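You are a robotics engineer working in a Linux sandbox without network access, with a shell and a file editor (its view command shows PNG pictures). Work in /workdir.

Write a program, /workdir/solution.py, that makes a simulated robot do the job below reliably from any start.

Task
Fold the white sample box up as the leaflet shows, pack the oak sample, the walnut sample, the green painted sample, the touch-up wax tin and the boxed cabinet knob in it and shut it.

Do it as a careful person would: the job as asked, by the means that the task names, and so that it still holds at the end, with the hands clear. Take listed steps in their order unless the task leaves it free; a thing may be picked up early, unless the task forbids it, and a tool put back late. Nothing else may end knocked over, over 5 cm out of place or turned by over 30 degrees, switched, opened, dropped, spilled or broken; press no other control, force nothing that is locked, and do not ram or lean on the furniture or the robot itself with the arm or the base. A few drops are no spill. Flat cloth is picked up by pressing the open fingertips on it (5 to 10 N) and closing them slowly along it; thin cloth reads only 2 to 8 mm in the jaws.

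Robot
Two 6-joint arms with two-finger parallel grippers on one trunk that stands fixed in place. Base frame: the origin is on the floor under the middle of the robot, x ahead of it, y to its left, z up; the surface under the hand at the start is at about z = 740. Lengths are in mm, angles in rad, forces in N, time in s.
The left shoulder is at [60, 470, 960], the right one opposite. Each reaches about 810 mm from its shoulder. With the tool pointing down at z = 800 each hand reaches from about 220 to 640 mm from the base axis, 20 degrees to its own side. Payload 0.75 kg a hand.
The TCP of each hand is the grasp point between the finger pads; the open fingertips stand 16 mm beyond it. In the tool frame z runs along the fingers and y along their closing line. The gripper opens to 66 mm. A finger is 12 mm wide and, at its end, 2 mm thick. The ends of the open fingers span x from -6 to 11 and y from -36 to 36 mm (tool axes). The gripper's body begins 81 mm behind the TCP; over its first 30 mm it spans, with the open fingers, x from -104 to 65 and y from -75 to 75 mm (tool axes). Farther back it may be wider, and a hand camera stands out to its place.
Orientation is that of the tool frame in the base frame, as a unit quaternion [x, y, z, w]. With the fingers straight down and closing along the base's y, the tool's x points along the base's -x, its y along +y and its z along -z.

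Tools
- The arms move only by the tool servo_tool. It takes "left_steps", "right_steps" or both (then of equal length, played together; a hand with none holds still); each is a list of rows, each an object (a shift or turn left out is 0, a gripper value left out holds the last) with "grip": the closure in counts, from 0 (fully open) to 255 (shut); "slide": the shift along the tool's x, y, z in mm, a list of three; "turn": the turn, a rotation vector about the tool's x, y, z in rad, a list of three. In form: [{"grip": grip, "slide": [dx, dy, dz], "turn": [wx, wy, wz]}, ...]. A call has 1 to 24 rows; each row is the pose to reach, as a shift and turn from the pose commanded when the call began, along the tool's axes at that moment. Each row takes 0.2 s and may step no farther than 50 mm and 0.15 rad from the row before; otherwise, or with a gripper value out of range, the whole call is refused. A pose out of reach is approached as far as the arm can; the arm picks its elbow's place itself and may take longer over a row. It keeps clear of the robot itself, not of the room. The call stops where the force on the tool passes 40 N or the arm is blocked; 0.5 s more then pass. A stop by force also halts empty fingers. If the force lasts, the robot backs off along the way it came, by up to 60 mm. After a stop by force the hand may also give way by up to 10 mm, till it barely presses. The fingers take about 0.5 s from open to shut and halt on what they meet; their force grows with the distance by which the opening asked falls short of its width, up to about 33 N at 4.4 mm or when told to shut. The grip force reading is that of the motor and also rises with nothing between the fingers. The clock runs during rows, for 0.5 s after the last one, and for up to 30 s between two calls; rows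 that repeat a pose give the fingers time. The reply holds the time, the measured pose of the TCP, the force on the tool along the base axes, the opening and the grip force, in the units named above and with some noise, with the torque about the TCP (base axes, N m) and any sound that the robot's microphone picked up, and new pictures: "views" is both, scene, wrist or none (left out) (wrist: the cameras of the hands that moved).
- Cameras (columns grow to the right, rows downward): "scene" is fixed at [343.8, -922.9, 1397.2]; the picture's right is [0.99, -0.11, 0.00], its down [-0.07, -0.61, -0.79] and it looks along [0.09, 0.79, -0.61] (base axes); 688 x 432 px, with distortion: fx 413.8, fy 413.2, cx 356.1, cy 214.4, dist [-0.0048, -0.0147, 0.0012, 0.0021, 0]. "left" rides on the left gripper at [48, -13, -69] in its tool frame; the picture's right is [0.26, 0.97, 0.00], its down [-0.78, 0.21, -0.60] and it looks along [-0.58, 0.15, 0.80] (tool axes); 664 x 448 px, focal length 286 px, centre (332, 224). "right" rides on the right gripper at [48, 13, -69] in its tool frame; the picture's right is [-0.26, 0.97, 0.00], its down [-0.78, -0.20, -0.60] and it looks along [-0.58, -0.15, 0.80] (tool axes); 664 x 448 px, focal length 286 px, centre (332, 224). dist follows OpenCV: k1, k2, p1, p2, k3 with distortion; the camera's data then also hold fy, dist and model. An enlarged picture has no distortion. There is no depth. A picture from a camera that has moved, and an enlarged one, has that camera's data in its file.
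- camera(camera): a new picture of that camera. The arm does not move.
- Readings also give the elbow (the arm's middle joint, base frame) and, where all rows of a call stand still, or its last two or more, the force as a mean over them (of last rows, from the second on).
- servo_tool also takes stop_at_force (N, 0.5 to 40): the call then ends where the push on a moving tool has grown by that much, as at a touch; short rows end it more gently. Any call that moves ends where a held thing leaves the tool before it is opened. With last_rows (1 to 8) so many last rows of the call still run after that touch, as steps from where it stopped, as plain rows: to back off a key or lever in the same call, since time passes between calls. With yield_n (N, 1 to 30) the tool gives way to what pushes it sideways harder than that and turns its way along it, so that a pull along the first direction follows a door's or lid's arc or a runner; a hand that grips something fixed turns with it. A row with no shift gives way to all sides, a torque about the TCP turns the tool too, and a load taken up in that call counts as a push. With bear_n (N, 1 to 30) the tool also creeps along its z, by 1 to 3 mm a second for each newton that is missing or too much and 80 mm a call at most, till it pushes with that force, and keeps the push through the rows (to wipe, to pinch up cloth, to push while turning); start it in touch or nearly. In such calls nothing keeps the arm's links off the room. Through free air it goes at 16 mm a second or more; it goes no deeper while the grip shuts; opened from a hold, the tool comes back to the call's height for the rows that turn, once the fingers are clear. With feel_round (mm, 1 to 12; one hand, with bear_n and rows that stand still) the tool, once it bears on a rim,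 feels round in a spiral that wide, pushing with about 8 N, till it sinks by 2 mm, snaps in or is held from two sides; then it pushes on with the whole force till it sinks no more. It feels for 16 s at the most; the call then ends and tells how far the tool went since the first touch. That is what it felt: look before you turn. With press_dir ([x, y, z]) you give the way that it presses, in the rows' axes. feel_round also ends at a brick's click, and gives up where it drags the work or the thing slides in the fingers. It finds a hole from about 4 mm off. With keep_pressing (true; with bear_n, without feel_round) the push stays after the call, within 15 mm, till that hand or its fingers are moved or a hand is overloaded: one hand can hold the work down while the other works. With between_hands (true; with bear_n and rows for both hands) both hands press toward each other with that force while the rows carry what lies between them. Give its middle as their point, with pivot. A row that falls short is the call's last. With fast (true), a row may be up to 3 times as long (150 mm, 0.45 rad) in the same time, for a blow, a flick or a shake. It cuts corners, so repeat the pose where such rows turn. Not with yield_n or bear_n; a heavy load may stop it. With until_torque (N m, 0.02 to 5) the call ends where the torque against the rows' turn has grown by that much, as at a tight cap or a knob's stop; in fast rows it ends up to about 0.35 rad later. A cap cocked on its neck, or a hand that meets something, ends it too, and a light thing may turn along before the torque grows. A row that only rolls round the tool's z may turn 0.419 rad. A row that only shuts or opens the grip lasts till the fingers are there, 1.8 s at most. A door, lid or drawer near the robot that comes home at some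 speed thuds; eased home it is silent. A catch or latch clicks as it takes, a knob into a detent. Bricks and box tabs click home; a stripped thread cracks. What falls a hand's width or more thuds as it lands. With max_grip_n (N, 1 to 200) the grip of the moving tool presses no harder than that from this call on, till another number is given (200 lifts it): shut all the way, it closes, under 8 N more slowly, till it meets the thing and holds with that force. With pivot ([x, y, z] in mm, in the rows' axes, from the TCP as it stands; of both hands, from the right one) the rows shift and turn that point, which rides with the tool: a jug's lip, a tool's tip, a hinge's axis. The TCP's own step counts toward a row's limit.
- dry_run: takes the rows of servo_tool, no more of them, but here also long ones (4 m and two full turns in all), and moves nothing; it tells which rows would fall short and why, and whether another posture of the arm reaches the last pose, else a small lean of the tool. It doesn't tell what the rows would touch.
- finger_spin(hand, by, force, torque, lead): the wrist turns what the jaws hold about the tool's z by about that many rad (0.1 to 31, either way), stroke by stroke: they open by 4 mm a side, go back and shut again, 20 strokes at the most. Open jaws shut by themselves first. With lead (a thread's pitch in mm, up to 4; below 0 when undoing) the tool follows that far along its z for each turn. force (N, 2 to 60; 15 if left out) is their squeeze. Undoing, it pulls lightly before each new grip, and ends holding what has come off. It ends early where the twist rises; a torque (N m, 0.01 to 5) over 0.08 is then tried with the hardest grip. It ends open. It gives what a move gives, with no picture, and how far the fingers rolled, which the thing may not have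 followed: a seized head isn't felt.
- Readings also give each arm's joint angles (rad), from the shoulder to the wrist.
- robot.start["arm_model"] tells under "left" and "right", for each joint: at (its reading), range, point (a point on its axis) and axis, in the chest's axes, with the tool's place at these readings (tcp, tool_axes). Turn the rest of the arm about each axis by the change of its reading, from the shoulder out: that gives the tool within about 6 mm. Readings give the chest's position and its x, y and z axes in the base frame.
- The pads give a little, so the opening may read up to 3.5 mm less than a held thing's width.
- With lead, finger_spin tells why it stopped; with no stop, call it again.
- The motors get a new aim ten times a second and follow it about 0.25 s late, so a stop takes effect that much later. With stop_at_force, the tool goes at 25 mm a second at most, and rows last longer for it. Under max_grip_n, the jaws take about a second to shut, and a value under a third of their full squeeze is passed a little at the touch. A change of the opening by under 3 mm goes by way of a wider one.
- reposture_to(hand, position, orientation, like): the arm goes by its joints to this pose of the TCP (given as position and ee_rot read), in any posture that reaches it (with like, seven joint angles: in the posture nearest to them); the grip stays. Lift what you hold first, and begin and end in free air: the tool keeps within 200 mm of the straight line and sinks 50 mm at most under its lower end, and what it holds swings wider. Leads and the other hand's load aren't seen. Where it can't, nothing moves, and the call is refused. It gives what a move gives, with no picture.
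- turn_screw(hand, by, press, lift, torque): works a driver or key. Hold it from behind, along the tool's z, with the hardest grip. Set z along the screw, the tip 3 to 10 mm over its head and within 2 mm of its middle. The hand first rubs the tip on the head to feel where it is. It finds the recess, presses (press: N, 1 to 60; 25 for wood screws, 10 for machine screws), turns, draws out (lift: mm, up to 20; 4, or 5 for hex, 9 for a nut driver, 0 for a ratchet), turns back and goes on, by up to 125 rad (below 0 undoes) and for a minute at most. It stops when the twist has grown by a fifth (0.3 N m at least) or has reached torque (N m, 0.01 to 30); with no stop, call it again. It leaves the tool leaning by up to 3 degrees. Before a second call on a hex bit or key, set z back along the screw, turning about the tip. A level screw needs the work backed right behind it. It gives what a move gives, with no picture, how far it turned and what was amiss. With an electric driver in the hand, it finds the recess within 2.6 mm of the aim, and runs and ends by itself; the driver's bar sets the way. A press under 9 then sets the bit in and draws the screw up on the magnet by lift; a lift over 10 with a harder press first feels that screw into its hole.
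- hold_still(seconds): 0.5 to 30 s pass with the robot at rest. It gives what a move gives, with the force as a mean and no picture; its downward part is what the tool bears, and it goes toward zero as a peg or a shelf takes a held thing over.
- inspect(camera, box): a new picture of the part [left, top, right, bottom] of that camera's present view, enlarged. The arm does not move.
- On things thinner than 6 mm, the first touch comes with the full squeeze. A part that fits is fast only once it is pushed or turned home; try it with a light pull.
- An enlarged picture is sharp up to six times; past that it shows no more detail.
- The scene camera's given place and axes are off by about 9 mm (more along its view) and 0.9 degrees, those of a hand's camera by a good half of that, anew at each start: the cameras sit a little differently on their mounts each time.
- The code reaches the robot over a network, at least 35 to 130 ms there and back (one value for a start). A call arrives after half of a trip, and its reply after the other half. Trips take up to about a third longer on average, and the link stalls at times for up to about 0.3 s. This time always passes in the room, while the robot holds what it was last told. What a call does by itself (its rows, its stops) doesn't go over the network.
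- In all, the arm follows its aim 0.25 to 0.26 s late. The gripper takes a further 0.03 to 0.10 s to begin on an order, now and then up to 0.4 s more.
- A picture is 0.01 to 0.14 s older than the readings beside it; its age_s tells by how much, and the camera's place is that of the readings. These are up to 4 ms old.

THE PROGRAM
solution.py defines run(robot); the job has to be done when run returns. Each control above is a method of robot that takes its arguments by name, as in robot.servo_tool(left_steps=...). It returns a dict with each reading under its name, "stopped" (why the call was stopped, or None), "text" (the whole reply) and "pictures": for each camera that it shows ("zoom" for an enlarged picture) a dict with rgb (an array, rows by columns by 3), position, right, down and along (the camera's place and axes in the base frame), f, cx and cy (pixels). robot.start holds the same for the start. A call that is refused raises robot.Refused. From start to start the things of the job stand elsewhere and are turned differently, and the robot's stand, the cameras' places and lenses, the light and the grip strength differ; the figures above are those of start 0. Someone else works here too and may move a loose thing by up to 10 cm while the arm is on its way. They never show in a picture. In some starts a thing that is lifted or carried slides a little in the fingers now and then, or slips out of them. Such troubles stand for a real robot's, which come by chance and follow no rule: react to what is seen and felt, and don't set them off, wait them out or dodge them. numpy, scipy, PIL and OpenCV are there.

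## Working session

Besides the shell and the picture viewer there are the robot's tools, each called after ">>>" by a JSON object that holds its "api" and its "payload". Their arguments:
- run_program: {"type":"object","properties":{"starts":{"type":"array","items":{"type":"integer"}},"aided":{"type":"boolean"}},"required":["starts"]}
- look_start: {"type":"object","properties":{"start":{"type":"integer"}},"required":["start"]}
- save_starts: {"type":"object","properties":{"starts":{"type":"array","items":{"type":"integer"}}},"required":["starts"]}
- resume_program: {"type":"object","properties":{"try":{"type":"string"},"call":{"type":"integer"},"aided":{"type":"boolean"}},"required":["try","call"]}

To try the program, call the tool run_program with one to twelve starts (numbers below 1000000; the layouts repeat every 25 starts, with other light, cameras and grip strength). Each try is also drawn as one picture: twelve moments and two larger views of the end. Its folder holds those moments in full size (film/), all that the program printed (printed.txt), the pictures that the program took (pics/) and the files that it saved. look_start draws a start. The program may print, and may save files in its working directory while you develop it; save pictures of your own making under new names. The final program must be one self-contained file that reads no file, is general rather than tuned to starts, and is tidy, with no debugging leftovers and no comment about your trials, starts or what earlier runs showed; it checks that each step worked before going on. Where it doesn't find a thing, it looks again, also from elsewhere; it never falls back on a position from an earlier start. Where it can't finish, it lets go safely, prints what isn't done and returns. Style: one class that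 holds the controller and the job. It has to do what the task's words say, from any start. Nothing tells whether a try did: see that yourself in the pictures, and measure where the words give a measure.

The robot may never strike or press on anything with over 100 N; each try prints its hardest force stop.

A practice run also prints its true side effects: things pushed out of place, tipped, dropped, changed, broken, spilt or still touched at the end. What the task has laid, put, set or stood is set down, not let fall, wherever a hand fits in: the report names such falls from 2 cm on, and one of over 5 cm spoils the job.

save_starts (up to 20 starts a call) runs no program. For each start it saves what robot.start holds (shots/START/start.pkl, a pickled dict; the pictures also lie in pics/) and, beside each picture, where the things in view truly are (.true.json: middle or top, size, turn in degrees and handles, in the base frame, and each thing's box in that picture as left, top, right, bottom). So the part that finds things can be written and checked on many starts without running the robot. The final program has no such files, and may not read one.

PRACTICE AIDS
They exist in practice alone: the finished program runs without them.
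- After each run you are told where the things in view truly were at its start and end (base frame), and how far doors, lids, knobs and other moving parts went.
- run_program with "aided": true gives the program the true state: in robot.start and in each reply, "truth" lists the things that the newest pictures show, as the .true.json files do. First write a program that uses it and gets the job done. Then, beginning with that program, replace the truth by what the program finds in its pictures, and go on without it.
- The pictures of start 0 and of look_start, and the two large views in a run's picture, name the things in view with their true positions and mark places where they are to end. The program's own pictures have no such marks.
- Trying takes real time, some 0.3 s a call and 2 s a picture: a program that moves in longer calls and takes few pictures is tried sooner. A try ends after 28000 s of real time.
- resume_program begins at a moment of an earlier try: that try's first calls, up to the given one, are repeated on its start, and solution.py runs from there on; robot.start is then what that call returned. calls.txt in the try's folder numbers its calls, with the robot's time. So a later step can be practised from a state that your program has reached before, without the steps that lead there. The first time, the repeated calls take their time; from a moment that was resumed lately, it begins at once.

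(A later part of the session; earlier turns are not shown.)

```bash
cd /workdir; ls; ls dev; wc -l dev/p*.py; cat dev/mk.sh; cat dev/ed.py; cat dev/off.py; cat dev/n.sh; cat dev/show.sh
```

```text
dev
dev_old
pics
runs
shots
solution.py
start0
blankposes.pkl
cal0.pkl
ed.py
fake.py
items.pkl
kin.py
lib0.py
mk.sh
mont.py
n.sh
off.py
p0_head.py
p1_motion.py
p2_plan.py
p3_see.py
p4_look.py
p5_fold.py
p7_cal.py
p8_dev.py
show.sh
vis0.py
  283 dev/p0_head.py
  194 dev/p1_motion.py
  111 dev/p2_plan.py
  178 dev/p3_see.py
  162 dev/p4_look.py
  315 dev/p5_fold.py
    2 dev/p7_cal.py
  226 dev/p8_dev.py
 1471 total
#!/bin/bash
# dev build: parts + experiment on stdin;  mk.sh [run-number snap-number] embeds the saved state
cd /workdir; rm -f /tmp/fk/notes.txt; cat dev/p[0-8]*.py > solution.py
python3 - "$@" <<'P' >> solution.py
import sys,glob,pickle
if len(sys.argv)>2:
    d=sorted(glob.glob('runs/%s*'%sys.argv[1].zfill(3)))[0];S=pickle.load(open(d+'/states.pkl','rb'))[int(sys.argv[2])]
    print('STATE=%r'%S);print('resume',d,'call',pickle.loads(S)['calls'],file=sys.stderr)
else: print('STATE=None')
P
cat >> solution.py; python3 -c "import ast;ast.parse(open('solution.py').read())"
python3 dev/fake.py
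grep ^hold /tmp/fk/notes.txt
import glob
def fn(f): return glob.glob('/workdir/dev/p%s*.py'%f)[0]
def sub(f,a,b,n=1):
    s=open(fn(f)).read();assert a in s,(f,a);open(fn(f),'w').write(s.replace(a,b) if n==0 else s.replace(a,b,n))
def cut(f,a,b,new=''):
    s=open(fn(f)).read();i=s.index(a);j=s.index(b,i+1) if b else len(s);open(fn(f),'w').write(s[:i]+new+s[j:])
# offline helpers
import pickle,glob,sys,os,time
sys.path.insert(0,'/workdir/dev');from mont import mont
os.makedirs('/tmp/fk',exist_ok=True);os.chdir('/tmp/fk');STATE=None
exec(''.join(open(f).read() for f in sorted(glob.glob('/workdir/dev/p[0-8]*.py'))))
np.set_printoptions(precision=2)
BP=pickle.load(open('/workdir/dev/blankposes.pkl','rb'));IT=pickle.load(open('/workdir/dev/items.pkl','rb'))
def packer():
    class R: start=pickle.load(open('/workdir/shots/13/start.pkl','rb'));Refused=0
    return BoxPacker(R)
PAL=np.uint8([(0,0,0),(150,120,80),(255,255,255),(255,255,0),(200,0,0),(0,200,0),(0,0,255)])
#!/bin/bash
# notes of the newest run, without the named fields
cd /workdir; s=''; for k in "$@"; do case $k in L|R) s="$s; s/ $k \[[^]]*\] [0-9.]*//";; *) s="$s; s/ $k-\?[0-9]\+//";; esac; done
grep -v '^TEXT $' $(ls -d runs/* | tail -1)/notes.txt | sed "s/  */ /g$s"
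#!/bin/bash
# show.sh cols scale [glob]
cd /workdir; d=${D:-$(ls -d runs/* | tail -1)}; [ -z "$Q" ] && cat $d/notes.txt; python3 dev/mont.py ${1:-4} ${2:-0.6} $(eval ls $d/${3:-s*.jpg})
```

```bash
cd /workdir/dev; cat p0_head.py p1_motion.py
```

```text
"""Folds the flat sample box up, packs the five samples in it and shuts it."""
from contextlib import contextmanager
from itertools import product
from types import SimpleNamespace

import cv2
import numpy as np
from scipy.optimize import minimize
from scipy.spatial.distance import cdist
from scipy.spatial.transform import Rotation

HANDS = ("left", "right")
OTHER = {"left": "right", "right": "left"}
TABLE = 740.0
UP = np.array([0.0, 0.0, 1.0])
NO_FORCE = np.zeros(3)

# Arm: shoulders, signs of the joint readings, ranges, servo stiffness (N m/rad), friction (rad).
SHOULDER = {"left": np.array([60.0, 470, 960]), "right": np.array([60.0, -470, 960])}
JOINT_SIGN = {"left": np.array([-1.0, 1, 1, -1, 1, -1]), "right": np.ones(6)}
JOINT_LOW = np.array([-3.0, -1.78, 0.3, -3.0, -1.8, -3.0])
JOINT_HIGH = np.array([3.0, 1.2, 3.05, 3.0, 2.16, 3.0])
STIFFNESS = np.array([43.0, 265, 227, 78, 37, 10.4])
FRICTION = np.array([4.5, 11.0, 9.0, 3.5, 3.5, 6.0]) * 1e-3
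TIP = np.array([2.5, 0.0, 16.0])
MIRROR = {"left": np.array([-1.0, 1, 1, -1, 1, -1]), "right": np.ones(6)}
REST = {hand: MIRROR[hand] * [0.45, -0.35, 2.0, 0, 1.3, 0] for hand in HANDS}
ERROR_DOUBT = np.repeat([0.05, 0.005, 3, 0.008, 3.5], [6, 3, 3, 3, 3])
PEDESTAL_EDGE, PEDESTAL_TOP = 185.0, 833.0

# The hand cameras on their mounts (turn, place).
MOUNT = {"left": ([-0.5438, -0.4183, 1.2635], [47.8, -12.7, -69.1]),
         "right": ([-0.4482, -0.5823, 1.7595], [47.8, 12.7, -69.1])}
OPEN = 66.0

# The map of the table, and what a pixel's colour may stand for.
CELL = 4.0
GROUND = np.dstack(np.meshgrid(np.arange(60, 1000, CELL), np.arange(-800, 800, CELL), TABLE))
UNKNOWN, BARE, CARD, YELLOW, BROWN, GREEN, BLUE = range(7)

# The things to pack: colour, length, width and height.
THINGS = {"oak sample": (YELLOW, 72, 46, 19), "walnut sample": (BROWN, 72, 46, 19),
          "green painted sample": (GREEN, 72, 46, 19), "touch-up wax tin": (BROWN, 51, 51, 20),
          "boxed cabinet knob": (BLUE, 66, 44, 24)}

# The leaflet stands like a tent: its width, its height and the lean of its face (degrees).
LEAFLET_WIDTH, LEAFLET_HEIGHT, LEAFLET_LEAN = 420.0, 280.0, 19.0

# The hand as balls in the tool frame: x, y, z, radius, and which way the ball goes as the fingers open.
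HAND_BALLS = np.array(
    [(2.5, s * y, z, r, s) for s in (1, -1) for y, z, r in ((2, 11, 5), (5, -4, 10), (11, -28, 16), (17, -56, 21))]
    + [(x, y, -99, 19, 0) for x in (-14, 14) for y in (-60, -30, 0, 30, 60)]
    + [(0, 0, -125, 40, 0), (0, 0, -160, 36, 0), (0, 0, -200, 40, 0),
       (-80, 0, -108, 30, 0), (-45, 0, -115, 18, 0), (54, 0, -77, 20, 0)], float)


def mirrored(half):
    return half + [(-u, v) for u, v in half[::-1]]


# The blank, from the middle of its floor, with v towards the lid. For each panel: the panel that it
# hangs on, the middle of that crease, the way from the crease across the panel, and its outline.
PANELS = {
    "floor": (None, (0, 0), (0, 0), mirrored([(111.5, -91.5), (111.5, 91.5)])),
    "front": ("floor", (0, -91.5), (0, -1), mirrored([(113, -146.5), (113, -91.5)])),
    "top": ("front", (0, -146.5), (0, -1), mirrored([(108.6, -153.4), (108.6, -146.5)])),
    "inner": ("top", (0, -153.4), (0, -1), mirrored(
        [(44, -206), (46, -209.1), (77, -209.1), (79, -206), (105.5, -206), (108.6, -153.4)])),
    "back": ("floor", (0, 91.5), (0, 1), mirrored([(111.5, 91.5), (111.5, 146.6)])),
    "lid": ("back", (0, 146.6), (0, 1), mirrored([(107.5, 146.6), (107.5, 319.7)])),
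    "flap": ("lid", (0, 319.7), (0, 1), mirrored([(102.8, 319.7), (91, 368)])),
}
for side in (1, -1):
    PANELS["side", side] = ("floor", (111.5 * side, 0), (side, 0), [
        (u * side, v) for u, v in ((111.5, -90), (166.5, -90), (166.5, 90), (111.5, 90))][::side])
    PANELS["wing", side] = ("lid", (107 * side, 251), (side, 0), [(u * side, v) for u, v in (
        (107, 151.7), (120.1, 156.6), (131.3, 166.6), (141.6, 180.6), (154.5, 205.3), (154.5, 297), (107, 315))][::side])
    for end in (1, -1):
        PANELS["ear", side, end] = (("side", side), (139.5 * side, 88.2 * end), (0, end), [
            (u * side, v * end) for u, v in (
                (114.5, 88.2), (164.5, 88.2), (164.5, 128), (154.5, 148), (114.5, 148))][::side * end])

# For each flap that is pried up: whether the hand at the front does it, where along the crease,
# with which leans of the fingers (degrees), and how wide the flap is.
FLAPS = {"inner": (True, (-15, 0), [(5, 0)], 52.6), "flap": (False, (20, 0), [(0, 0), (10, 0), (20, 0)], 48.3)}
for side in (1, -1):
    FLAPS["side", side] = (True, (0, -72), [(0, 10), (0, 18), (0, 27)], 55.0)
    FLAPS["wing", side] = (False, (0, 25), [(0, -10), (0, -18), (0, -27)], 47.5)
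SIDES, WINGS = [("side", -1), ("side", 1)], [("wing", -1), ("wing", 1)]
EARS = [("ear", -1, 1), ("ear", 1, 1), ("ear", 1, -1), ("ear", -1, -1)]
FRONT_WALL = ["front", "top", "inner"]


def cos_sin(degrees):
    return np.cos(np.radians(degrees)), np.sin(np.radians(degrees))


def leaning(to_u, to_v):
    """The way of fingers that point down and lean by these angles (degrees)."""
    return np.array([np.tan(np.radians(to_u)), np.tan(np.radians(to_v)), -1])


def unit(v):
    v = np.asarray(v, float)
    return v / np.linalg.norm(v)


def turn(vector):
    return cv2.Rodrigues(np.asarray(vector, float))[0]


def turn_of(matrix):
    return Rotation.from_matrix(matrix).as_rotvec()


def rot_y(a):
    c, s = np.cos(a), np.sin(a)
    return np.array([[c, 0, s], [0, 1, 0], [-s, 0, c]])


def rot_z(a):
    c, s = np.cos(a), np.sin(a)
    return np.array([[c, -s, 0], [s, c, 0], [0, 0, 1]])


def pose(rotation, position):
    result = np.eye(4)
    result[:3, :3], result[:3, 3] = rotation, position
    return result


def apply(transform, points):
    return np.asarray(points, float) @ transform[:3, :3].T + transform[:3, 3]


def blend(a, b, t):
    rotation = a[:3, :3] @ turn(t * turn_of(a[:3, :3].T @ b[:3, :3]))
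    return pose(rotation, (1 - t) * a[:3, 3] + t * b[:3, 3])


def gap(a, b):
    """Distance and angle between two poses."""
    cosine = (np.sum(a[:3, :3] * b[:3, :3]) - 1) / 2
    return np.linalg.norm(a[:3, 3] - b[:3, 3]), np.arccos(np.clip(cosine, -1, 1))


def chain(hand, q):
    """The ideal arm at joint angles q: the TCP's pose, a point on each axis, and the axes."""
    waist = rot_z(q[0])
    elbow = SHOULDER[hand] + waist @ rot_y(q[1]) @ [59.55, 0, 300]
    forearm = waist @ rot_y(q[1] + q[2]) @ rot_z(q[3])
    wrist = elbow + 300 * forearm[:, 2]
    tool = forearm @ rot_y(q[4]) @ rot_z(q[5])
    points = np.array([SHOULDER[hand], SHOULDER[hand], elbow, wrist, wrist, wrist])
    axes = np.array([UP, waist[:, 1], waist[:, 1], forearm[:, 2], forearm[:, 1], tool[:, 2]])
    return pose(tool, wrist + 199.7 * tool[:, 2]), points, axes


def postures(hand, tcp):
    """The ideal arm's joint angles that give this pose of the TCP."""
    wrist = tcp[:3, 3] - 199.7 * tcp[:3, 2] - SHOULDER[hand]
    upper, crook = np.hypot(59.55, 300), np.arctan2(59.55, 300)
    cosine = (wrist @ wrist - upper ** 2 - 300 ** 2) / (600 * upper)
    if abs(cosine) > 1:
        return []
    bend, waist = np.arccos(cosine), np.arctan2(wrist[1], wrist[0])
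    shoulder = (np.arctan2(np.hypot(wrist[0], wrist[1]), wrist[2]) - crook
                - np.arctan2(300 * np.sin(bend), upper + 300 * cosine))
    m = (rot_z(waist) @ rot_y(shoulder + bend + crook)).T @ tcp[:3, :3]
    return [np.array([waist, shoulder, bend + crook, np.arctan2(s * m[1, 2], s * m[0, 2]),
                      s * np.arccos(np.clip(m[2, 2], -1, 1)), np.arctan2(s * m[2, 1], -s * m[2, 0])])
            for s in (1, -1)]


def pointing(hand, place, out=0, side=0, roll=0):
    """A pose with the fingers down, leant away from the shoulder and sideways, and rolled (degrees)."""
    away, mirror = unit((place - SHOULDER[hand]) * [1, 1, 0]), MIRROR[hand][0]
    left = np.cross(UP, away)
    lean = turn(np.radians(side * mirror * away - out * left))
    return pose(lean @ np.array([-away, left, -UP]).T @ rot_z(np.radians(roll * mirror)), place)


def folded(angles):
    """The pose of each panel in the box's frame, with the creases bent by these angles (degrees)."""
    poses = {None: np.eye(4)}
    for name, (parent, crease, way, _) in PANELS.items():
        rotation = turn(np.radians(angles.get(name, 0.0)) * np.array([way[1], -way[0], 0.0]))
        point = np.array([*crease, 1.5])
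        poses[name] = poses[parent] @ pose(rotation, point - rotation @ point)
    return poses


def card_points(angles):
    """Points all over the panels that stand off the table, in the box's frame."""
    poses, points = folded(angles), [[(0, 0, -500)]]
    for name, panel in PANELS.items():
        spans = [np.linspace(a, b, int((b - a) / 14) + 2) for a, b in zip(np.min(panel[3], 0), np.max(panel[3], 0))]
        placed = apply(poses[name], list(product(*spans, [1.5])))
        points.append(placed[placed[:, 2] > 8])
    return np.vstack(points)


def holding_places(step):
    """Where on the blank the other hand may hold it down during a step."""
    if step in EARS:
        return list(product((-40, 0, 40), (-50 * step[2], -75 * step[2])))
    if step in WINGS:
        return list(product((0, -30 * step[1], -60 * step[1]), (175, 190, 210)))
    return list(product((-50, -20, 0), (190, 210)) if step == "flap" else product((-30, 0, 30), (50, 75)))


def panel_chart():
    """A chart of the flat blank that holds the number of the panel at each half millimetre."""
    chart = np.zeros((1600, 1600), np.uint8)
    for number, panel in enumerate(PANELS.values(), 1):
        cv2.fillPoly(chart, [np.int32(np.multiply(panel[3], 2) + 800.5)], number)
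    return chart


def panel_at(points):
    index = np.int32(np.clip(points[:, :2] * 2 + 800.5, 0, 1599))
    return CHART[index[:, 1], index[:, 0]]


def rim_points():
    """Points along the rims of all panels and the slots: rows of the panel's index, u, v and the way out."""
    rims = [(index, panel[3]) for index, panel in enumerate(PANELS.values())]
    rims += [(0, [(u, -86.7), (u, -82.3), (u + 37, -82.3), (u + 37, -86.7)]) for u in (-80, 43)]
    rows = []
    for index, rim in rims:
        for a, b in zip(np.array(rim), np.roll(rim, -1, axis=0)):
            count, way = int(np.linalg.norm(b - a) / 5), unit(b - a)
            rows += [(index, *(a + (b - a) * (k + 0.5) / count), way[1], -way[0]) for k in range(count)]
    return np.array(rows)


def thing_points(name):
    """Points all over the top of a thing, in its own frame."""
    _, length, width, height = THINGS[name]
    if length == width:
        return coloured_corners(name) * [1.16, 1.16, 1]
    return np.array(list(product(np.linspace(-length, length, 8) / 2, np.linspace(-width, width, 5) / 2, [height])))


def coloured_corners(name):
    """The corners of the coloured part of a thing; of the tin that is the label on its lid."""
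    _, length, width, height = THINGS[name]
    if length == width:
        return np.array([rot_z(angle) @ [0.43 * width, 0, height] for angle in np.arange(0, 2 * np.pi, 0.4)])
    return np.array(list(product((-length / 2, length / 2), (-width / 2, width / 2), (0, height))))


def sample(image, pixels, interpolation=cv2.INTER_LINEAR):
    return cv2.remap(image, np.float32(pixels), None, interpolation)


def cell_of(points):
    """Where points lie on the map of the table: column and row."""
    return (np.asarray(points)[..., :2] - GROUND[0, 0, :2]) / CELL


def best_match(chart, shapes, ring, turns, allowed):
    """The turn and the place at which some shapes, and not the ring round them, cover most of a map."""
    half = int((max(np.linalg.norm(shape, axis=1).max() for shape in shapes) + ring) / CELL) + 1
    best = (-np.inf,)
    for angle in turns:
        inside = np.zeros((2 * half + 1,) * 2, np.uint8)
        for shape in shapes:
            cv2.fillPoly(inside, [np.int32(shape @ rot_z(angle)[:2, :2].T / CELL + half + 0.5)], 1)
        pattern = 2.0 * inside - (cv2.distanceTransform(1 - inside, cv2.DIST_L2, 3) <= ring / CELL)
        score = np.where(allowed, cv2.filter2D(chart, -1, pattern, borderType=cv2.BORDER_CONSTANT), -np.inf)
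        if score.max() > best[0]:
            best = score.max(), angle, GROUND.reshape(-1, 3)[score.argmax()]
    return best[1:]


CHART, RIMS = panel_chart(), rim_points()


class Unfinished(Exception):
    """A step of the job could not be done."""


class BoxPacker:
    """The controller and the job."""

    def __init__(self, robot):
        self.robot, self.reading = robot, robot.start
        # Per arm: joint offsets, turn and shift of its base, turn and shift of its camera.
        self.errors = {hand: np.zeros(18) for hand in HANDS}
        # Per arm: how its true command differs from the record (6) and how its joints sag (4).
        self.lag = {hand: np.zeros(10) for hand in HANDS}
        self.lag_doubt = {hand: np.eye(10) * 0.01 ** 2 for hand in HANDS}
        self.aim, self.sent, self.lead, self.trim, self.push = {}, {}, {}, {}, {}
        self.opening = {hand: self.reading[hand + "_opening"] for hand in HANDS}
        for hand in HANDS:
            self.take_over(hand)
        self.box, self.angles = pose(np.eye(3), [400, 0, TABLE]), dict.fromkeys(PANELS, 0.0)
        self.back, self.front = HANDS
        self.table_colour, self.fingers, self.things = {}, {}, {}
        self.table = self.leaflet = None
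        self.clicks = 0

    # ------------------------------------------------------------------ arms

    def read_tcp(self, hand):
        return pose(Rotation.from_quat(self.reading[hand + "_ee_rot"]).as_matrix(),
                    self.reading[hand + "_position"])

    def read_joints(self, hand):
        """The joint readings, refined with the finer reading of the TCP's pose."""
        q = np.delete(self.reading[hand + "_joint angles"], 2) * JOINT_SIGN[hand]
        tcp, points, axes = chain(hand, q)
        read = self.read_tcp(hand)
        jacobian = np.hstack([np.cross(axes, tcp[:3, 3] - points) / 0.12, axes / 8e-4]).T
        miss = np.r_[(read[:3, 3] - tcp[:3, 3]) / 0.12, turn_of(read[:3, :3] @ tcp[:3, :3].T) / 8e-4]
        return q + np.linalg.solve(jacobian.T @ jacobian + np.eye(6) / 6e-4 ** 2, jacobian.T @ miss)

    def take_over(self, hand):
        """Begins the record of what the arm is told at the place where it is."""
        self.aim[hand] = self.read_joints(hand)
        self.sent[hand] = chain(hand, self.aim[hand])[0]
        self.lead[hand], self.trim[hand], self.push[hand] = np.zeros(6), np.zeros(6), np.zeros(3)
        model = self.lag_model(hand, self.aim[hand])
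        reset = np.eye(10)
        reset[:6] = np.hstack([np.zeros((6, 6)), -np.linalg.lstsq(model[:, :6], model[:, 6:], rcond=0.01)[0]])
        self.lag[hand] = reset @ self.lag[hand]
        self.lag_doubt[hand] = reset @ self.lag_doubt[hand] @ reset.T + np.diag([0.02] * 3 + [0.008] * 3 + [0] * 4) ** 2

    @staticmethod
    def lag_model(hand, q):
        """How each term of an arm's lag shows in its joints."""
        tcp, points, axes = chain(hand, q)
        jacobian = np.hstack([axes, np.cross(axes, [400, 0, 850] - points) / 1000]).T
        sag = np.cross(axes, apply(tcp, [0, 0, -110]) - points)[:, 2] / [1, 400, 300, 90, 90, 1]
        return np.hstack([np.linalg.solve(jacobian.T @ jacobian + 1e-4 * np.eye(6), jacobian.T), np.diag(sag)[:, 1:5]])

    def learn_lag(self, hand):
        """Updates the lag of an arm that rests in free air; returns the miss that this leaves unexplained."""
        model, doubt = self.lag_model(hand, self.aim[hand]), self.lag_doubt[hand]
        miss = self.aim[hand] - self.read_joints(hand)
        noise = (np.diag([2, 3, 3, 4, 4, 5]) ** 2 + model[:, 3:6] @ model[:, 3:6].T) * 1e-6
        gain = doubt @ model.T @ np.linalg.inv(model @ doubt @ model.T + noise)
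        step = gain @ (miss + self.trim[hand])
        self.lag[hand] += step
        self.lag_doubt[hand] = doubt - gain @ model @ doubt + np.diag([8] * 3 + [3] * 3 + [0] * 4) ** 2 * 1e-8
        return miss - model @ step

    @staticmethod
    def base_error(hand, errors):
        rotation = turn(errors[6:9])
        return pose(rotation, SHOULDER[hand] - rotation @ SHOULDER[hand] + errors[9:12])

    def tip_at(self, hand, q, errors=None):
        """The true pose of the point between the fingertips at the joint readings q."""
        errors = self.errors[hand] if errors is None else errors
        return self.base_error(hand, errors) @ chain(hand, q + errors[:6])[0] @ pose(np.eye(3), TIP)

    def tip(self, hand):
        return self.tip_at(hand, self.read_joints(hand))

    def solve(self, hand, tip, near=None):
        """The joint readings that put the fingertips at a pose, or None."""
        errors = self.errors[hand]
        tcp = np.linalg.inv(self.base_error(hand, errors)) @ tip @ pose(np.eye(3), -TIP)
        options = [(q - errors[:6] + np.pi) % (2 * np.pi) - np.pi for q in postures(hand, tcp)]
        if not options:
            return None
        q = options[0] if near is None else min(options, key=lambda q: np.abs(q - near).sum())
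        return q if np.all(q > JOINT_LOW) and np.all(q < JOINT_HIGH) else None

    def play(self, tracks, views="none", **options):
        """Plays rows of (joint angles, opening, force at the tip), leading each joint by its friction."""
        commands = {}
        for hand, track in tracks.items():
            commands[hand] = [(self.sent[hand], self.opening[hand])]
            for q, opening, force in track:
                self.lead[hand] = np.clip(self.lead[hand] + 6 * (q - self.aim[hand]), -FRICTION, FRICTION)
                tcp, points, axes = chain(hand, q)
                strain = np.cross(axes, apply(tcp, TIP) - points) @ force / 1000 / STIFFNESS
                ahead = self.lead[hand] + self.trim[hand] + self.lag_model(hand, q) @ self.lag[hand] + strain
                commands[hand].append((chain(hand, q + ahead)[0], opening))
                self.aim[hand], self.opening[hand], self.push[hand] = q, opening, force
        rows = []
        for i in range(1, len(commands[hand])):
            steps = [gap(c[i - 1][0], c[i][0]) for c in commands.values()]
            parts = 1 + int(max(max(length / 49, angle / 0.147) for length, angle in steps))
            rows += [{hand: (blend(c[i - 1][0], c[i][0], k / parts), c[i][1]) for hand, c in commands.items()}
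                     for k in range(1, parts + 1)]
        while rows:
            count = 1
            while count < min(24, len(rows)) and all(gap(self.sent[h], rows[count][h][0])[1] < 2.5 for h in tracks):
                count += 1
            batch, rows = rows[:count], rows[count:]
            steps = {}
            for hand in tracks:
                back = np.linalg.inv(self.sent[hand])
                steps[hand + "_steps"] = [
                    {"slide": (back @ tcp)[:3, 3].tolist(), "turn": turn_of((back @ tcp)[:3, :3]).tolist(),
                     "grip": int(np.clip(round(255 * (1 - opening / 66)), 0, 255))}
                    for tcp, opening in (row[hand] for row in batch)]
                self.sent[hand] = batch[-1][hand][0]
            try:
                self.reading = self.robot.servo_tool(views="none" if rows else views, **steps, **options)
                self.clicks += self.reading["text"].partition("heard")[2].count("click")
                trouble = self.reading["stopped"] or "out of reach" in self.reading["text"] and "out of reach"
                halted = HANDS if self.reading["stopped"] else tracks
            except self.robot.Refused as refusal:
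                trouble, halted = refusal, tracks
            if trouble:
                for hand in halted:
                    self.take_over(hand)
                raise Unfinished(f"a move ended early: {trouble}")

    def move(self, ways, speed=60, **options):
        """Takes the fingertips along straight lines through points of (pose, opening, force)."""
        state = {h: (self.tip_at(h, self.aim[h]), self.push[h]) for h in ways}
        tracks = {hand: [] for hand in ways}
        for goals in zip(*ways.values()):
            goals = dict(zip(ways, goals))
            length, angle = np.max([gap(state[hand][0], goal[0]) for hand, goal in goals.items()], axis=0)
            count = max(1, round(length / speed / 0.2), round(angle / min(0.12, speed / 600)))
            for hand, (tip, opening, force) in goals.items():
                for t in np.arange(1, count + 1) / count:
                    near = tracks[hand][-1][0] if tracks[hand] else self.aim[hand]
                    q = self.solve(hand, blend(state[hand][0], tip, t), near)
                    if q is None:
                        raise Unfinished(f"the {hand} hand cannot reach {tip[:3, 3].round()}")
                    tracks[hand].append((q, opening, (1 - t) * state[hand][1] + t * force))
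                state[hand] = (tip, force)
        self.play(tracks, **options)

    def go(self, hand, points, speed=60, **options):
        self.move({hand: points}, speed, **options)

    def wait(self, seconds):
        self.reading = self.robot.hold_still(seconds=seconds)

    def lift(self, hand, height=85):
        """Lets a hand ease off and rise to this height over the table, if it is lower."""
        tip = self.tip_at(hand, self.aim[hand])
        if tip[2, 3] < TABLE + height - 10:
            risen = pose(tip[:3, :3], [*tip[:2, 3], TABLE + height])
            self.go(hand, [(tip, self.opening[hand], NO_FORCE), (risen, self.opening[hand], NO_FORCE)], 100)

    def swing_joints(self, ends, openings):
        """Takes the arms to these joint angles, in free air."""
        count = 2
        for hand, q in ends.items():
            tips = [self.tip_at(hand, p) for p in np.linspace(self.aim[hand], q, 9)]
            length, angle = 8 * np.max([gap(a, b) for a, b in zip(tips, tips[1:])], axis=0)
            count = max(count, int(length / 42) + 1, int(angle / 0.135) + 1)
            self.trim[hand] = np.zeros(6)
        shares = np.r_[np.arange(1, count) / count, 1 - 0.25 / count, 1]
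        self.play({hand: [(self.aim[hand] + t * (q - self.aim[hand]), openings[hand], NO_FORCE) for t in shares]
                   for hand, q in ends.items()})
        for hand in ends:
            self.learn_lag(hand)

    def settle(self, hand, within=0.8):
        """Brings a hand that is in free air to its aim."""
        for _ in range(4):
            length, angle = gap(self.tip(hand), self.tip_at(hand, self.aim[hand]))
            if length < within and angle < within / 130:
                break
            miss = self.aim[hand] - self.read_joints(hand)
            astray = np.abs(miss) > [8e-4, 8e-4, 1e-3, 2e-3, 2e-3, 4e-3]
            lead = np.where(astray, np.sign(miss) * FRICTION, self.lead[hand])
            rest = self.learn_lag(hand) * astray * np.where(lead == self.lead[hand], 0.8, 0.3)
            self.trim[hand], self.lead[hand] = self.trim[hand] + np.clip(rest, -0.008, 0.008), lead
            self.play({hand: [(self.aim[hand], self.opening[hand], self.push[hand])]})

    def at(self, place, fingers, across, opening=0.0, force=(0, 0, 0)):
        """A point of a way, from the box's frame: the tip's place, the tool's z and y, opening, force."""
        z, x = unit(self.box[:3, :3] @ fingers), unit(self.box[:3, :3] @ np.cross(across, fingers))
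        return pose(np.array([x, np.cross(z, x), z]).T, apply(self.box, place)), opening, self.box[:3, :3] @ force
```

```bash
cd /workdir/dev; cat p2_plan.py p3_see.py
```

```text
    # ------------------------------------------------------------------ keeping clear

    def balls(self, hand, q, opening):
        """The hand and the forearm as rows of x, y, z, radius; the first eight are the fingers."""
        tcp, points, _ = chain(hand, q + self.errors[hand][:6])
        centres = np.vstack([apply(tcp, HAND_BALLS[:, :3] + np.outer(HAND_BALLS[:, 4], [0, opening / 2, 0])),
                             np.linspace(points[3], points[2], 7)[1:]])
        return np.c_[apply(self.base_error(hand, self.errors[hand]), centres), np.r_[HAND_BALLS[:, 3], [34] * 6]]

    @staticmethod
    def apart(a, b):
        """The room between a set of balls and another set of balls or points."""
        return np.min(cdist(a[:, :3], b[:, :3]) - a[:, 3:] - (b[:, 3] if b.shape[1] > 3 else 0))

    def leaflet_room(self, points):
        """How far points are from the leaflet."""
        if self.leaflet is None:
            return np.full(len(points), np.inf)
        (x, y, z), (cos, sin) = apply(np.linalg.inv(self.leaflet), points).T, cos_sin(LEAFLET_LEAN)
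        return np.max([z * sin - x * cos, np.abs(y) - LEAFLET_WIDTH / 2, z - LEAFLET_HEIGHT], axis=0)

    def on_table(self, point):
        """How far a point is inside the table's edge."""
        return np.inf if self.table is None else cv2.pointPolygonTest(self.table, point[:2].tolist(), True)

    def room(self, balls):
        """The room between an arm and the pedestal, the table or the leaflet."""
        beyond = balls[:, [0, 2]] - [PEDESTAL_EDGE, PEDESTAL_TOP]
        pedestal = np.linalg.norm(np.maximum(beyond, 0), axis=1) + np.minimum(beyond.max(axis=1), 0)
        return min(np.min(np.minimum(pedestal, self.leaflet_room(balls[:, :3]) - 8) - balls[:, 3]),
                   np.min(balls[8:, 2] - balls[8:, 3]) - TABLE)

    def obstacles(self, but=None):
        """Points on the standing card and on the things."""
        return np.vstack([apply(self.box, card_points(self.angles))]
                         + [apply(place, thing_points(name)) for name, place in self.things.items() if name != but])

    def survey(self, hand, points):
        """The balls that an arm sweeps through these points and its least margin, or None if out of reach."""
        swept, margin, q = [], np.inf, None
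        for tip, opening, _ in points:
            last, q = q, self.solve(hand, tip, q)
            if q is None or last is not None and np.abs(q - last).max() > 2:
                return None
            swept.append(self.balls(hand, q, opening))
            margin = min(margin, self.room(swept[-1]), 100 * (q[2] - 0.75), 100 * (q[4] - 0.25),
                         100 * np.min(np.r_[q - JOINT_LOW, JOINT_HIGH - q]),
                         *(self.on_table(ball) - 3 for ball in swept[-1][:8:4] if ball[2] < TABLE + 12))
        return np.vstack(swept), margin

    def margin(self, hand, points):
        found = self.survey(hand, points)
        return found[1] if found else -100

    def holding_pose(self, hand, places, swept, shapes):
        """The place and the lean with which a hand holds the card down farthest from all else."""
        card = apply(self.box, np.vstack([card_points({**self.angles, **shape}) for shape in shapes]))
        options = []
        for place, lean, veer, roll in product(places, (20, 30, 38, 46), (-30, 0, 30), (-90, -45, 0, 45, 90)):
            away = np.array([*place, 0]) - apply(np.linalg.inv(self.box), SHOULDER[hand])
            away = rot_z(np.radians(veer)) @ unit(away * [1, 1, 0])
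            fingers, across = away * np.tan(np.radians(lean)) - UP, rot_z(np.radians(90 + roll)) @ away
            found = self.survey(hand, [self.at((*place, z), fingers, across) for z in (5, 60)])
            if found:
                margin = min(2 * found[1], self.apart(found[0], swept), 3 * self.apart(found[0], card), 45)
                options.append((margin - 0.2 * lean - 0.03 * (abs(veer) + abs(roll)), place, fingers, across))
        if not options:
            raise Unfinished(f"the {hand} hand cannot hold the box down")
        return max(options, key=lambda option: option[0])

    def route_room(self, route, card):
        """The least room that the arms have on the legs of a route."""
        least, now = np.inf, dict(self.aim)
        for leg in route:
            for t in np.linspace(0.1, 1, 10):
                balls = {h: self.balls(h, q + t * (leg.get(h, q) - q), self.opening[h]) for h, q in now.items()}
                least = min(least, self.apart(*balls.values()) - 8,
                            *(min(self.room(balls[h]), self.apart(balls[h], card)) for h in leg))
            now.update(leg)
        return least

    def travel(self, ends, openings):
        """Takes the arms through free air to these joint angles, one giving way if need be."""
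        routes = [[ends]]
        for hand in ends:
            other, mine = OTHER[hand], {hand: ends[hand]}
            then = [{other: ends[other]}] if other in ends else []
            high = {hand: (self.aim[hand] + ends[hand]) / 2 + [0, -0.25, 0, 0, 0.2, 0]}
            routes += [[mine] + then, [high, mine] + then]
            if not self.push[other].any():
                routes += [[{other: REST[other]}, mine] + then, [{other: REST[other]}, high, mine] + then]
        card, best = self.obstacles(), (-np.inf, None)
        for route in sorted(routes, key=len):
            room = self.route_room(route, card)
            if room > best[0] + 2:
                best = room, route
            if room > 10:
                break
        for leg in best[1]:
            self.swing_joints(leg, {**self.opening, **openings})

    def swing(self, goals):
        """Takes the hands through free air to points of (pose, opening, force)."""
        ends = {hand: self.solve(hand, goal[0]) for hand, goal in goals.items()}
        if any(q is None for q in ends.values()):
            raise Unfinished("a hand cannot reach")
        self.travel(ends, {hand: goal[1] for hand, goal in goals.items()})

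    def rest(self, *hands):
        self.travel({hand: REST[hand] for hand in hands}, dict.fromkeys(hands, OPEN))

    # ------------------------------------------------------------------ pictures

    def camera_at(self, hand, q):
        errors, (rotation, place) = self.errors[hand], MOUNT[hand]
        return self.tip_at(hand, q) @ pose(turn(errors[12:15]) @ turn(rotation), place + errors[15:18] - TIP)

    def project(self, view, points):
        """Where points show in a view; those behind the camera land far outside it."""
        camera = self.camera_at(view.hand, view.q)
        local = (points - camera[:3, 3]) @ camera[:3, :3]
        return np.where(local[..., 2:] > 15, local[..., :2] / np.maximum(local[..., 2:], 15) * view.f + view.centre, -999)

    def pictures(self, *hands):
        """Views from the cameras of hands that are at rest in free air."""
        self.play({hand: [(self.aim[hand], OPEN, NO_FORCE)] for hand in hands}, views="wrist")
        shots = self.reading["pictures"]
        return [SimpleNamespace(hand=hand, q=self.read_joints(hand), rgb=shots[hand]["rgb"], f=shots[hand]["f"],
                                centre=np.array([shots[hand]["cx"], shots[hand]["cy"]]) - 0.5, kinds=None,
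                                other=(OTHER[hand], self.read_joints(OTHER[hand]), self.opening[OTHER[hand]]))
                for hand in hands]

    @staticmethod
    def colours(view, blur=1.0):
        """How warm, how red and how light each pixel is."""
        red, green, blue = np.log(cv2.GaussianBlur(np.float32(view.rgb), (0, 0), blur) + 8).transpose(2, 0, 1)
        return np.dstack([red - blue, red - green - 0.36 * (red - blue), green])

    def learn_camera(self, views):
        """Learns from some views of one camera the table's colour and what the open fingers hide."""
        hand, colours = views[0].hand, np.array([self.colours(view) for view in views])
        lit = colours[colours[..., 2] > np.percentile(colours[..., 2], 95) - 1]
        self.table_colour[hand] = table = np.median(lit[lit[:, 0] > np.percentile(lit[:, 0], 90) - 0.12], axis=0)
        light = np.percentile([view.rgb[..., 0] for view in views], 75, axis=0)
        dark = cv2.morphologyEx(np.uint8(light > 0.72 * np.exp(table[2])), cv2.MORPH_OPEN, np.ones((3, 3))) == 0
        parts = cv2.connectedComponents(np.uint8(dark))[1]
        self.fingers[hand] = dark & np.isin(parts, parts[-1])
        for view in views:
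            view.kinds = None

    def kinds(self, view):
        """What each pixel of a view shows, by its colour next to the table's."""
        if view.kinds is None:
            hidden, balls = np.uint8(self.fingers[view.hand]), self.balls(*view.other)
            camera = self.camera_at(view.hand, view.q)
            pixels = np.moveaxis(np.indices(hidden.shape)[::-1], 0, 2)
            rays = np.dstack([(pixels - view.centre) / view.f, np.ones(hidden.shape)]) @ camera[:3, :3].T
            fall = max(camera[2, 3] - PEDESTAL_TOP, 10)
            hidden[camera[0, 3] + rays[..., 0] * fall / np.maximum(-rays[..., 2], 1e-6) < PEDESTAL_EDGE + 5] = 1
            local = apply(np.linalg.inv(camera), balls[:, :3])
            for pixel, radius, place in zip(self.project(view, balls[:, :3]), balls[:, 3] + 4, local):
                if place[2] > 0.45 * np.linalg.norm(place) and place[2] > 30:
                    cv2.circle(hidden, np.int32(pixel), int(view.f * radius / place[2] * 1.15), 1, -1)
            view.clear = cv2.erode(1 - hidden, np.ones((7, 7)), borderValue=0)
            warm, red, light = (self.colours(view) - self.table_colour[view.hand]).transpose(2, 0, 1)
            view.kinds = view.clear * np.uint8(np.select(
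                [warm < -0.68, red < -0.1, (red > 0.045) & (warm > -0.25), light < -0.9, warm > 0.09, warm > -0.15,
                 (warm < -0.25) & (light > -0.45)], [BLUE, GREEN, BROWN, UNKNOWN, YELLOW, BARE, CARD], UNKNOWN))
        return view.kinds

    def from_above(self, view):
        """What a view shows at each cell of the map of the table."""
        return sample(self.kinds(view), self.project(view, GROUND), cv2.INTER_NEAREST)

    # ------------------------------------------------------------------ seeing the box

    def panel_poses(self):
        poses = folded(self.angles)
        return self.box @ np.array([poses[name] for name in PANELS])

    def first_card(self, eye, points):
        """At what share of the way from the eye to each point the line of sight meets card."""
        nearest = np.full(len(points), np.inf)
        for number, back in enumerate(np.linalg.inv(self.panel_poses()), 1):
            start, ways = apply(back, eye), (points - eye) @ back[:3, :3].T
            share = (1.5 - start[2]) / (ways[:, 2] + 1e-9)
            hit = (share > 0) & (panel_at(start + share[:, None] * ways) == number)
            nearest[hit] = np.minimum(nearest, share)[hit]
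        return nearest

    def rims_in_view(self, view, panels):
        """The rim points where a white face should end against a brown cut edge or the table."""
        rim = RIMS[np.isin(RIMS[:, 0], [list(PANELS).index(name) for name in panels])]
        index, eye = rim[:, 0].astype(int), self.camera_at(view.hand, view.q)[:3, 3]
        poses = self.panel_poses()[index]
        height = np.sum((eye - poses[:, :3, 3]) * poses[:, :3, 2], axis=1) - 1.5
        local = np.c_[rim[:, 1:3], 3.0 * (height > 0), np.ones(len(rim))]
        points, out = np.einsum("nij,nj->ni", poses[:, :3], local), np.einsum("nij,nj->ni", poses[:, :3, :2], rim[:, 3:])
        distance = np.linalg.norm(eye - points, axis=1)
        pixels = self.project(view, points)
        along = self.project(view, points + np.cross(out, poses[:, :3, 2])) - pixels
        scale = np.linalg.norm(along, axis=1) + 1e-9
        normals = along[:, ::-1] * [1, -1] / scale[:, None]
        breadth = np.sum(normals * (self.project(view, points + out) - pixels), axis=1)
        cut = (panel_at(rim[:, 1:3] + 2.4 * rim[:, 3:]) == 0) | (index == 0) & (np.abs(rim[:, 1]) < 90) & (
            np.abs(rim[:, 2]) < 88)
        cut_shows = cut & (3 * np.sum(out * (eye - points), axis=1) / distance ** 2 * view.f > 1.2)
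        beyond = points + out * 2.4 + poses[:, :3, 2] * np.where(height > 0, -1.5, 1.5)[:, None]
        inside = points - out * (4 / (np.abs(breadth) + 0.05))[:, None]
        shows = ((cut_shows | np.isinf(self.first_card(eye, beyond)) | cut & (index == 0)) & (np.abs(breadth) > 0.15)
                 & (self.first_card(eye, points) > 1 - 3 / distance) & (self.first_card(eye, inside) > 1 - 3 / distance)
                 & (sample(view.clear, pixels[None], cv2.INTER_NEAREST)[0] > 0))
        return SimpleNamespace(index=index[shows], local=local[shows], pixels=pixels[shows],
                               normals=(normals * np.sign(breadth)[:, None])[shows],
                               weights=np.minimum(1, scale / 2)[shows] * np.where(cut, 1, 0.3)[shows])

    def find_rims(self, view, reach, panels=PANELS):
        """Looks across each rim point for the end of the white, up to so many pixels away."""
        self.kinds(view)
        rims = self.rims_in_view(view, panels)
        rims.offsets, rims.found = np.zeros(len(rims.index)), np.zeros(len(rims.index), bool)
        if len(rims.index):
            steps = np.arange(-reach - 3, reach + 3.1, 0.5)
            lines = rims.pixels[:, None] + rims.normals[:, None] * steps[:, None]
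            along, image = (rims.normals[:, ::-1] * [1, -1])[:, None], np.float32(view.rgb) + 8
            red, green, blue = (sum(sample(image, lines + k * along) for k in (-2, 0, 2)) / 3 + 1).transpose(2, 0, 1)
            clear, table = sample(view.clear, lines, cv2.INTER_NEAREST) > 0, self.table_colour[view.hand]
            warm = np.log(red / blue) - table[0]
            likely = (clear[:, :-12] & clear[:, 12:] & (warm[:, :-12] < -0.25) & (warm[:, 9:-3] > warm[:, :-12] + 0.04)
                      & (np.log(green[:, :-12]) > table[2] - 0.7))
            drop = likely * np.minimum(0.5, (blue[:, 3:-9] - blue[:, 9:-3]) / blue[:, :-12])
            steps, rows, slope = steps[6:-6], np.arange(len(lines)), blue[:, 5:-7] - blue[:, 7:-5]
            at = np.argmax(drop * (1 - 0.5 * np.abs(steps) / reach), axis=1)
            rims.found = drop[rows, at] > 0.14
            for _ in range(4):
                at = np.clip(at, 1, len(steps) - 2)
                before, peak, after = around = np.array([slope[rows, at + k] for k in (-1, 0, 1)])
                rims.offsets = steps[at] + np.clip((before - after) / (4 * (before - 2 * peak + after) - 1e-6), -0.5, 0.5)
                at += np.argmax(around, axis=0) - 1
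        rims.targets = rims.pixels + rims.normals * rims.offsets[:, None]
        return rims

    def agreement(self, views, panels=PANELS, reach=2.5):
        """How much of these panels' rims is found where it should be, and how much should show."""
        rims = [self.find_rims(view, reach, panels) for view in views]
        return (sum(r.weights @ (r.found & (np.abs(r.offsets) < reach - 0.4)) for r in rims),
                sum(r.weights.sum() for r in rims))

    def fit(self, views, reaches, creases=(), panels=PANELS, arms=False):
        """Fits the box's pose, some creases and, if asked, the errors of the arms to the rims in the views."""
        box, angles = self.box, dict(self.angles)
        doubt = np.r_[20, 20, 0.1, [6.0] * len(creases), np.tile(ERROR_DOUBT, 2 * arms)]
        state = np.r_[np.zeros(3 + len(creases)), *(self.errors[hand] / ERROR_DOUBT for hand in HANDS if arms)]

        def misses(state):
            x = state * doubt
            self.box = pose(rot_z(x[2]) @ box[:3, :3], box[:3, 3] + [x[0], x[1], 0])
            self.angles.update({name: angles[name] + change for name, change in zip(creases, x[3:])})
            if arms:
                self.errors = dict(zip(HANDS, x[-36:].reshape(2, 18)))
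            poses = self.panel_poses()[:, :3]
            return np.concatenate(
                [np.sum((self.project(view, np.einsum("nij,nj->ni", poses[r.index], r.local)) - r.targets) * r.normals, 1)
                 for view, r in zip(views, rims)])

        for reach in reaches:
            rims = [self.find_rims(view, reach, panels) for view in views]
            weights = np.concatenate([r.weights * r.found / 4 for r in rims])
            miss, spread = misses(state), max(reach / 5, 0.7)
            slopes = np.array([misses(state + step) - miss for step in np.eye(len(state)) / 1000]).T * 1000
            change = np.zeros(len(state))
            for _ in range(5):
                weighted = slopes.T * weights / (spread ** 2 + (miss + slopes @ change) ** 2)
                change = -np.linalg.solve(weighted @ slopes + np.eye(len(state)), weighted @ miss + state)
            state = state + change
            misses(state)

    def match_box(self, views, turns, distance):
        """Finds the box roughly, by its outline on the map, within these turns and this distance."""
        eye = self.camera_at(views[0].hand, views[0].q)[:3, 3]
        chart = sum(np.float32(kinds == CARD) - (kinds == BARE) for kinds in map(self.from_above, views))
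        shapes = []
        for placed, panel in zip(self.panel_poses(), PANELS.values()):
            ways = apply(placed, [(*corner, 1.5) for corner in panel[3]]) - eye
            shapes.append((eye + ways * (TABLE - eye[2]) / ways[:, 2:] - self.box[:3, 3])[:, :2])
        near = np.linalg.norm(GROUND - self.box[:3, 3], axis=2) < distance
        angle, place = best_match(np.sign(chart), shapes, 30, turns, near)
        self.box = pose(rot_z(angle) @ self.box[:3, :3], place)
```

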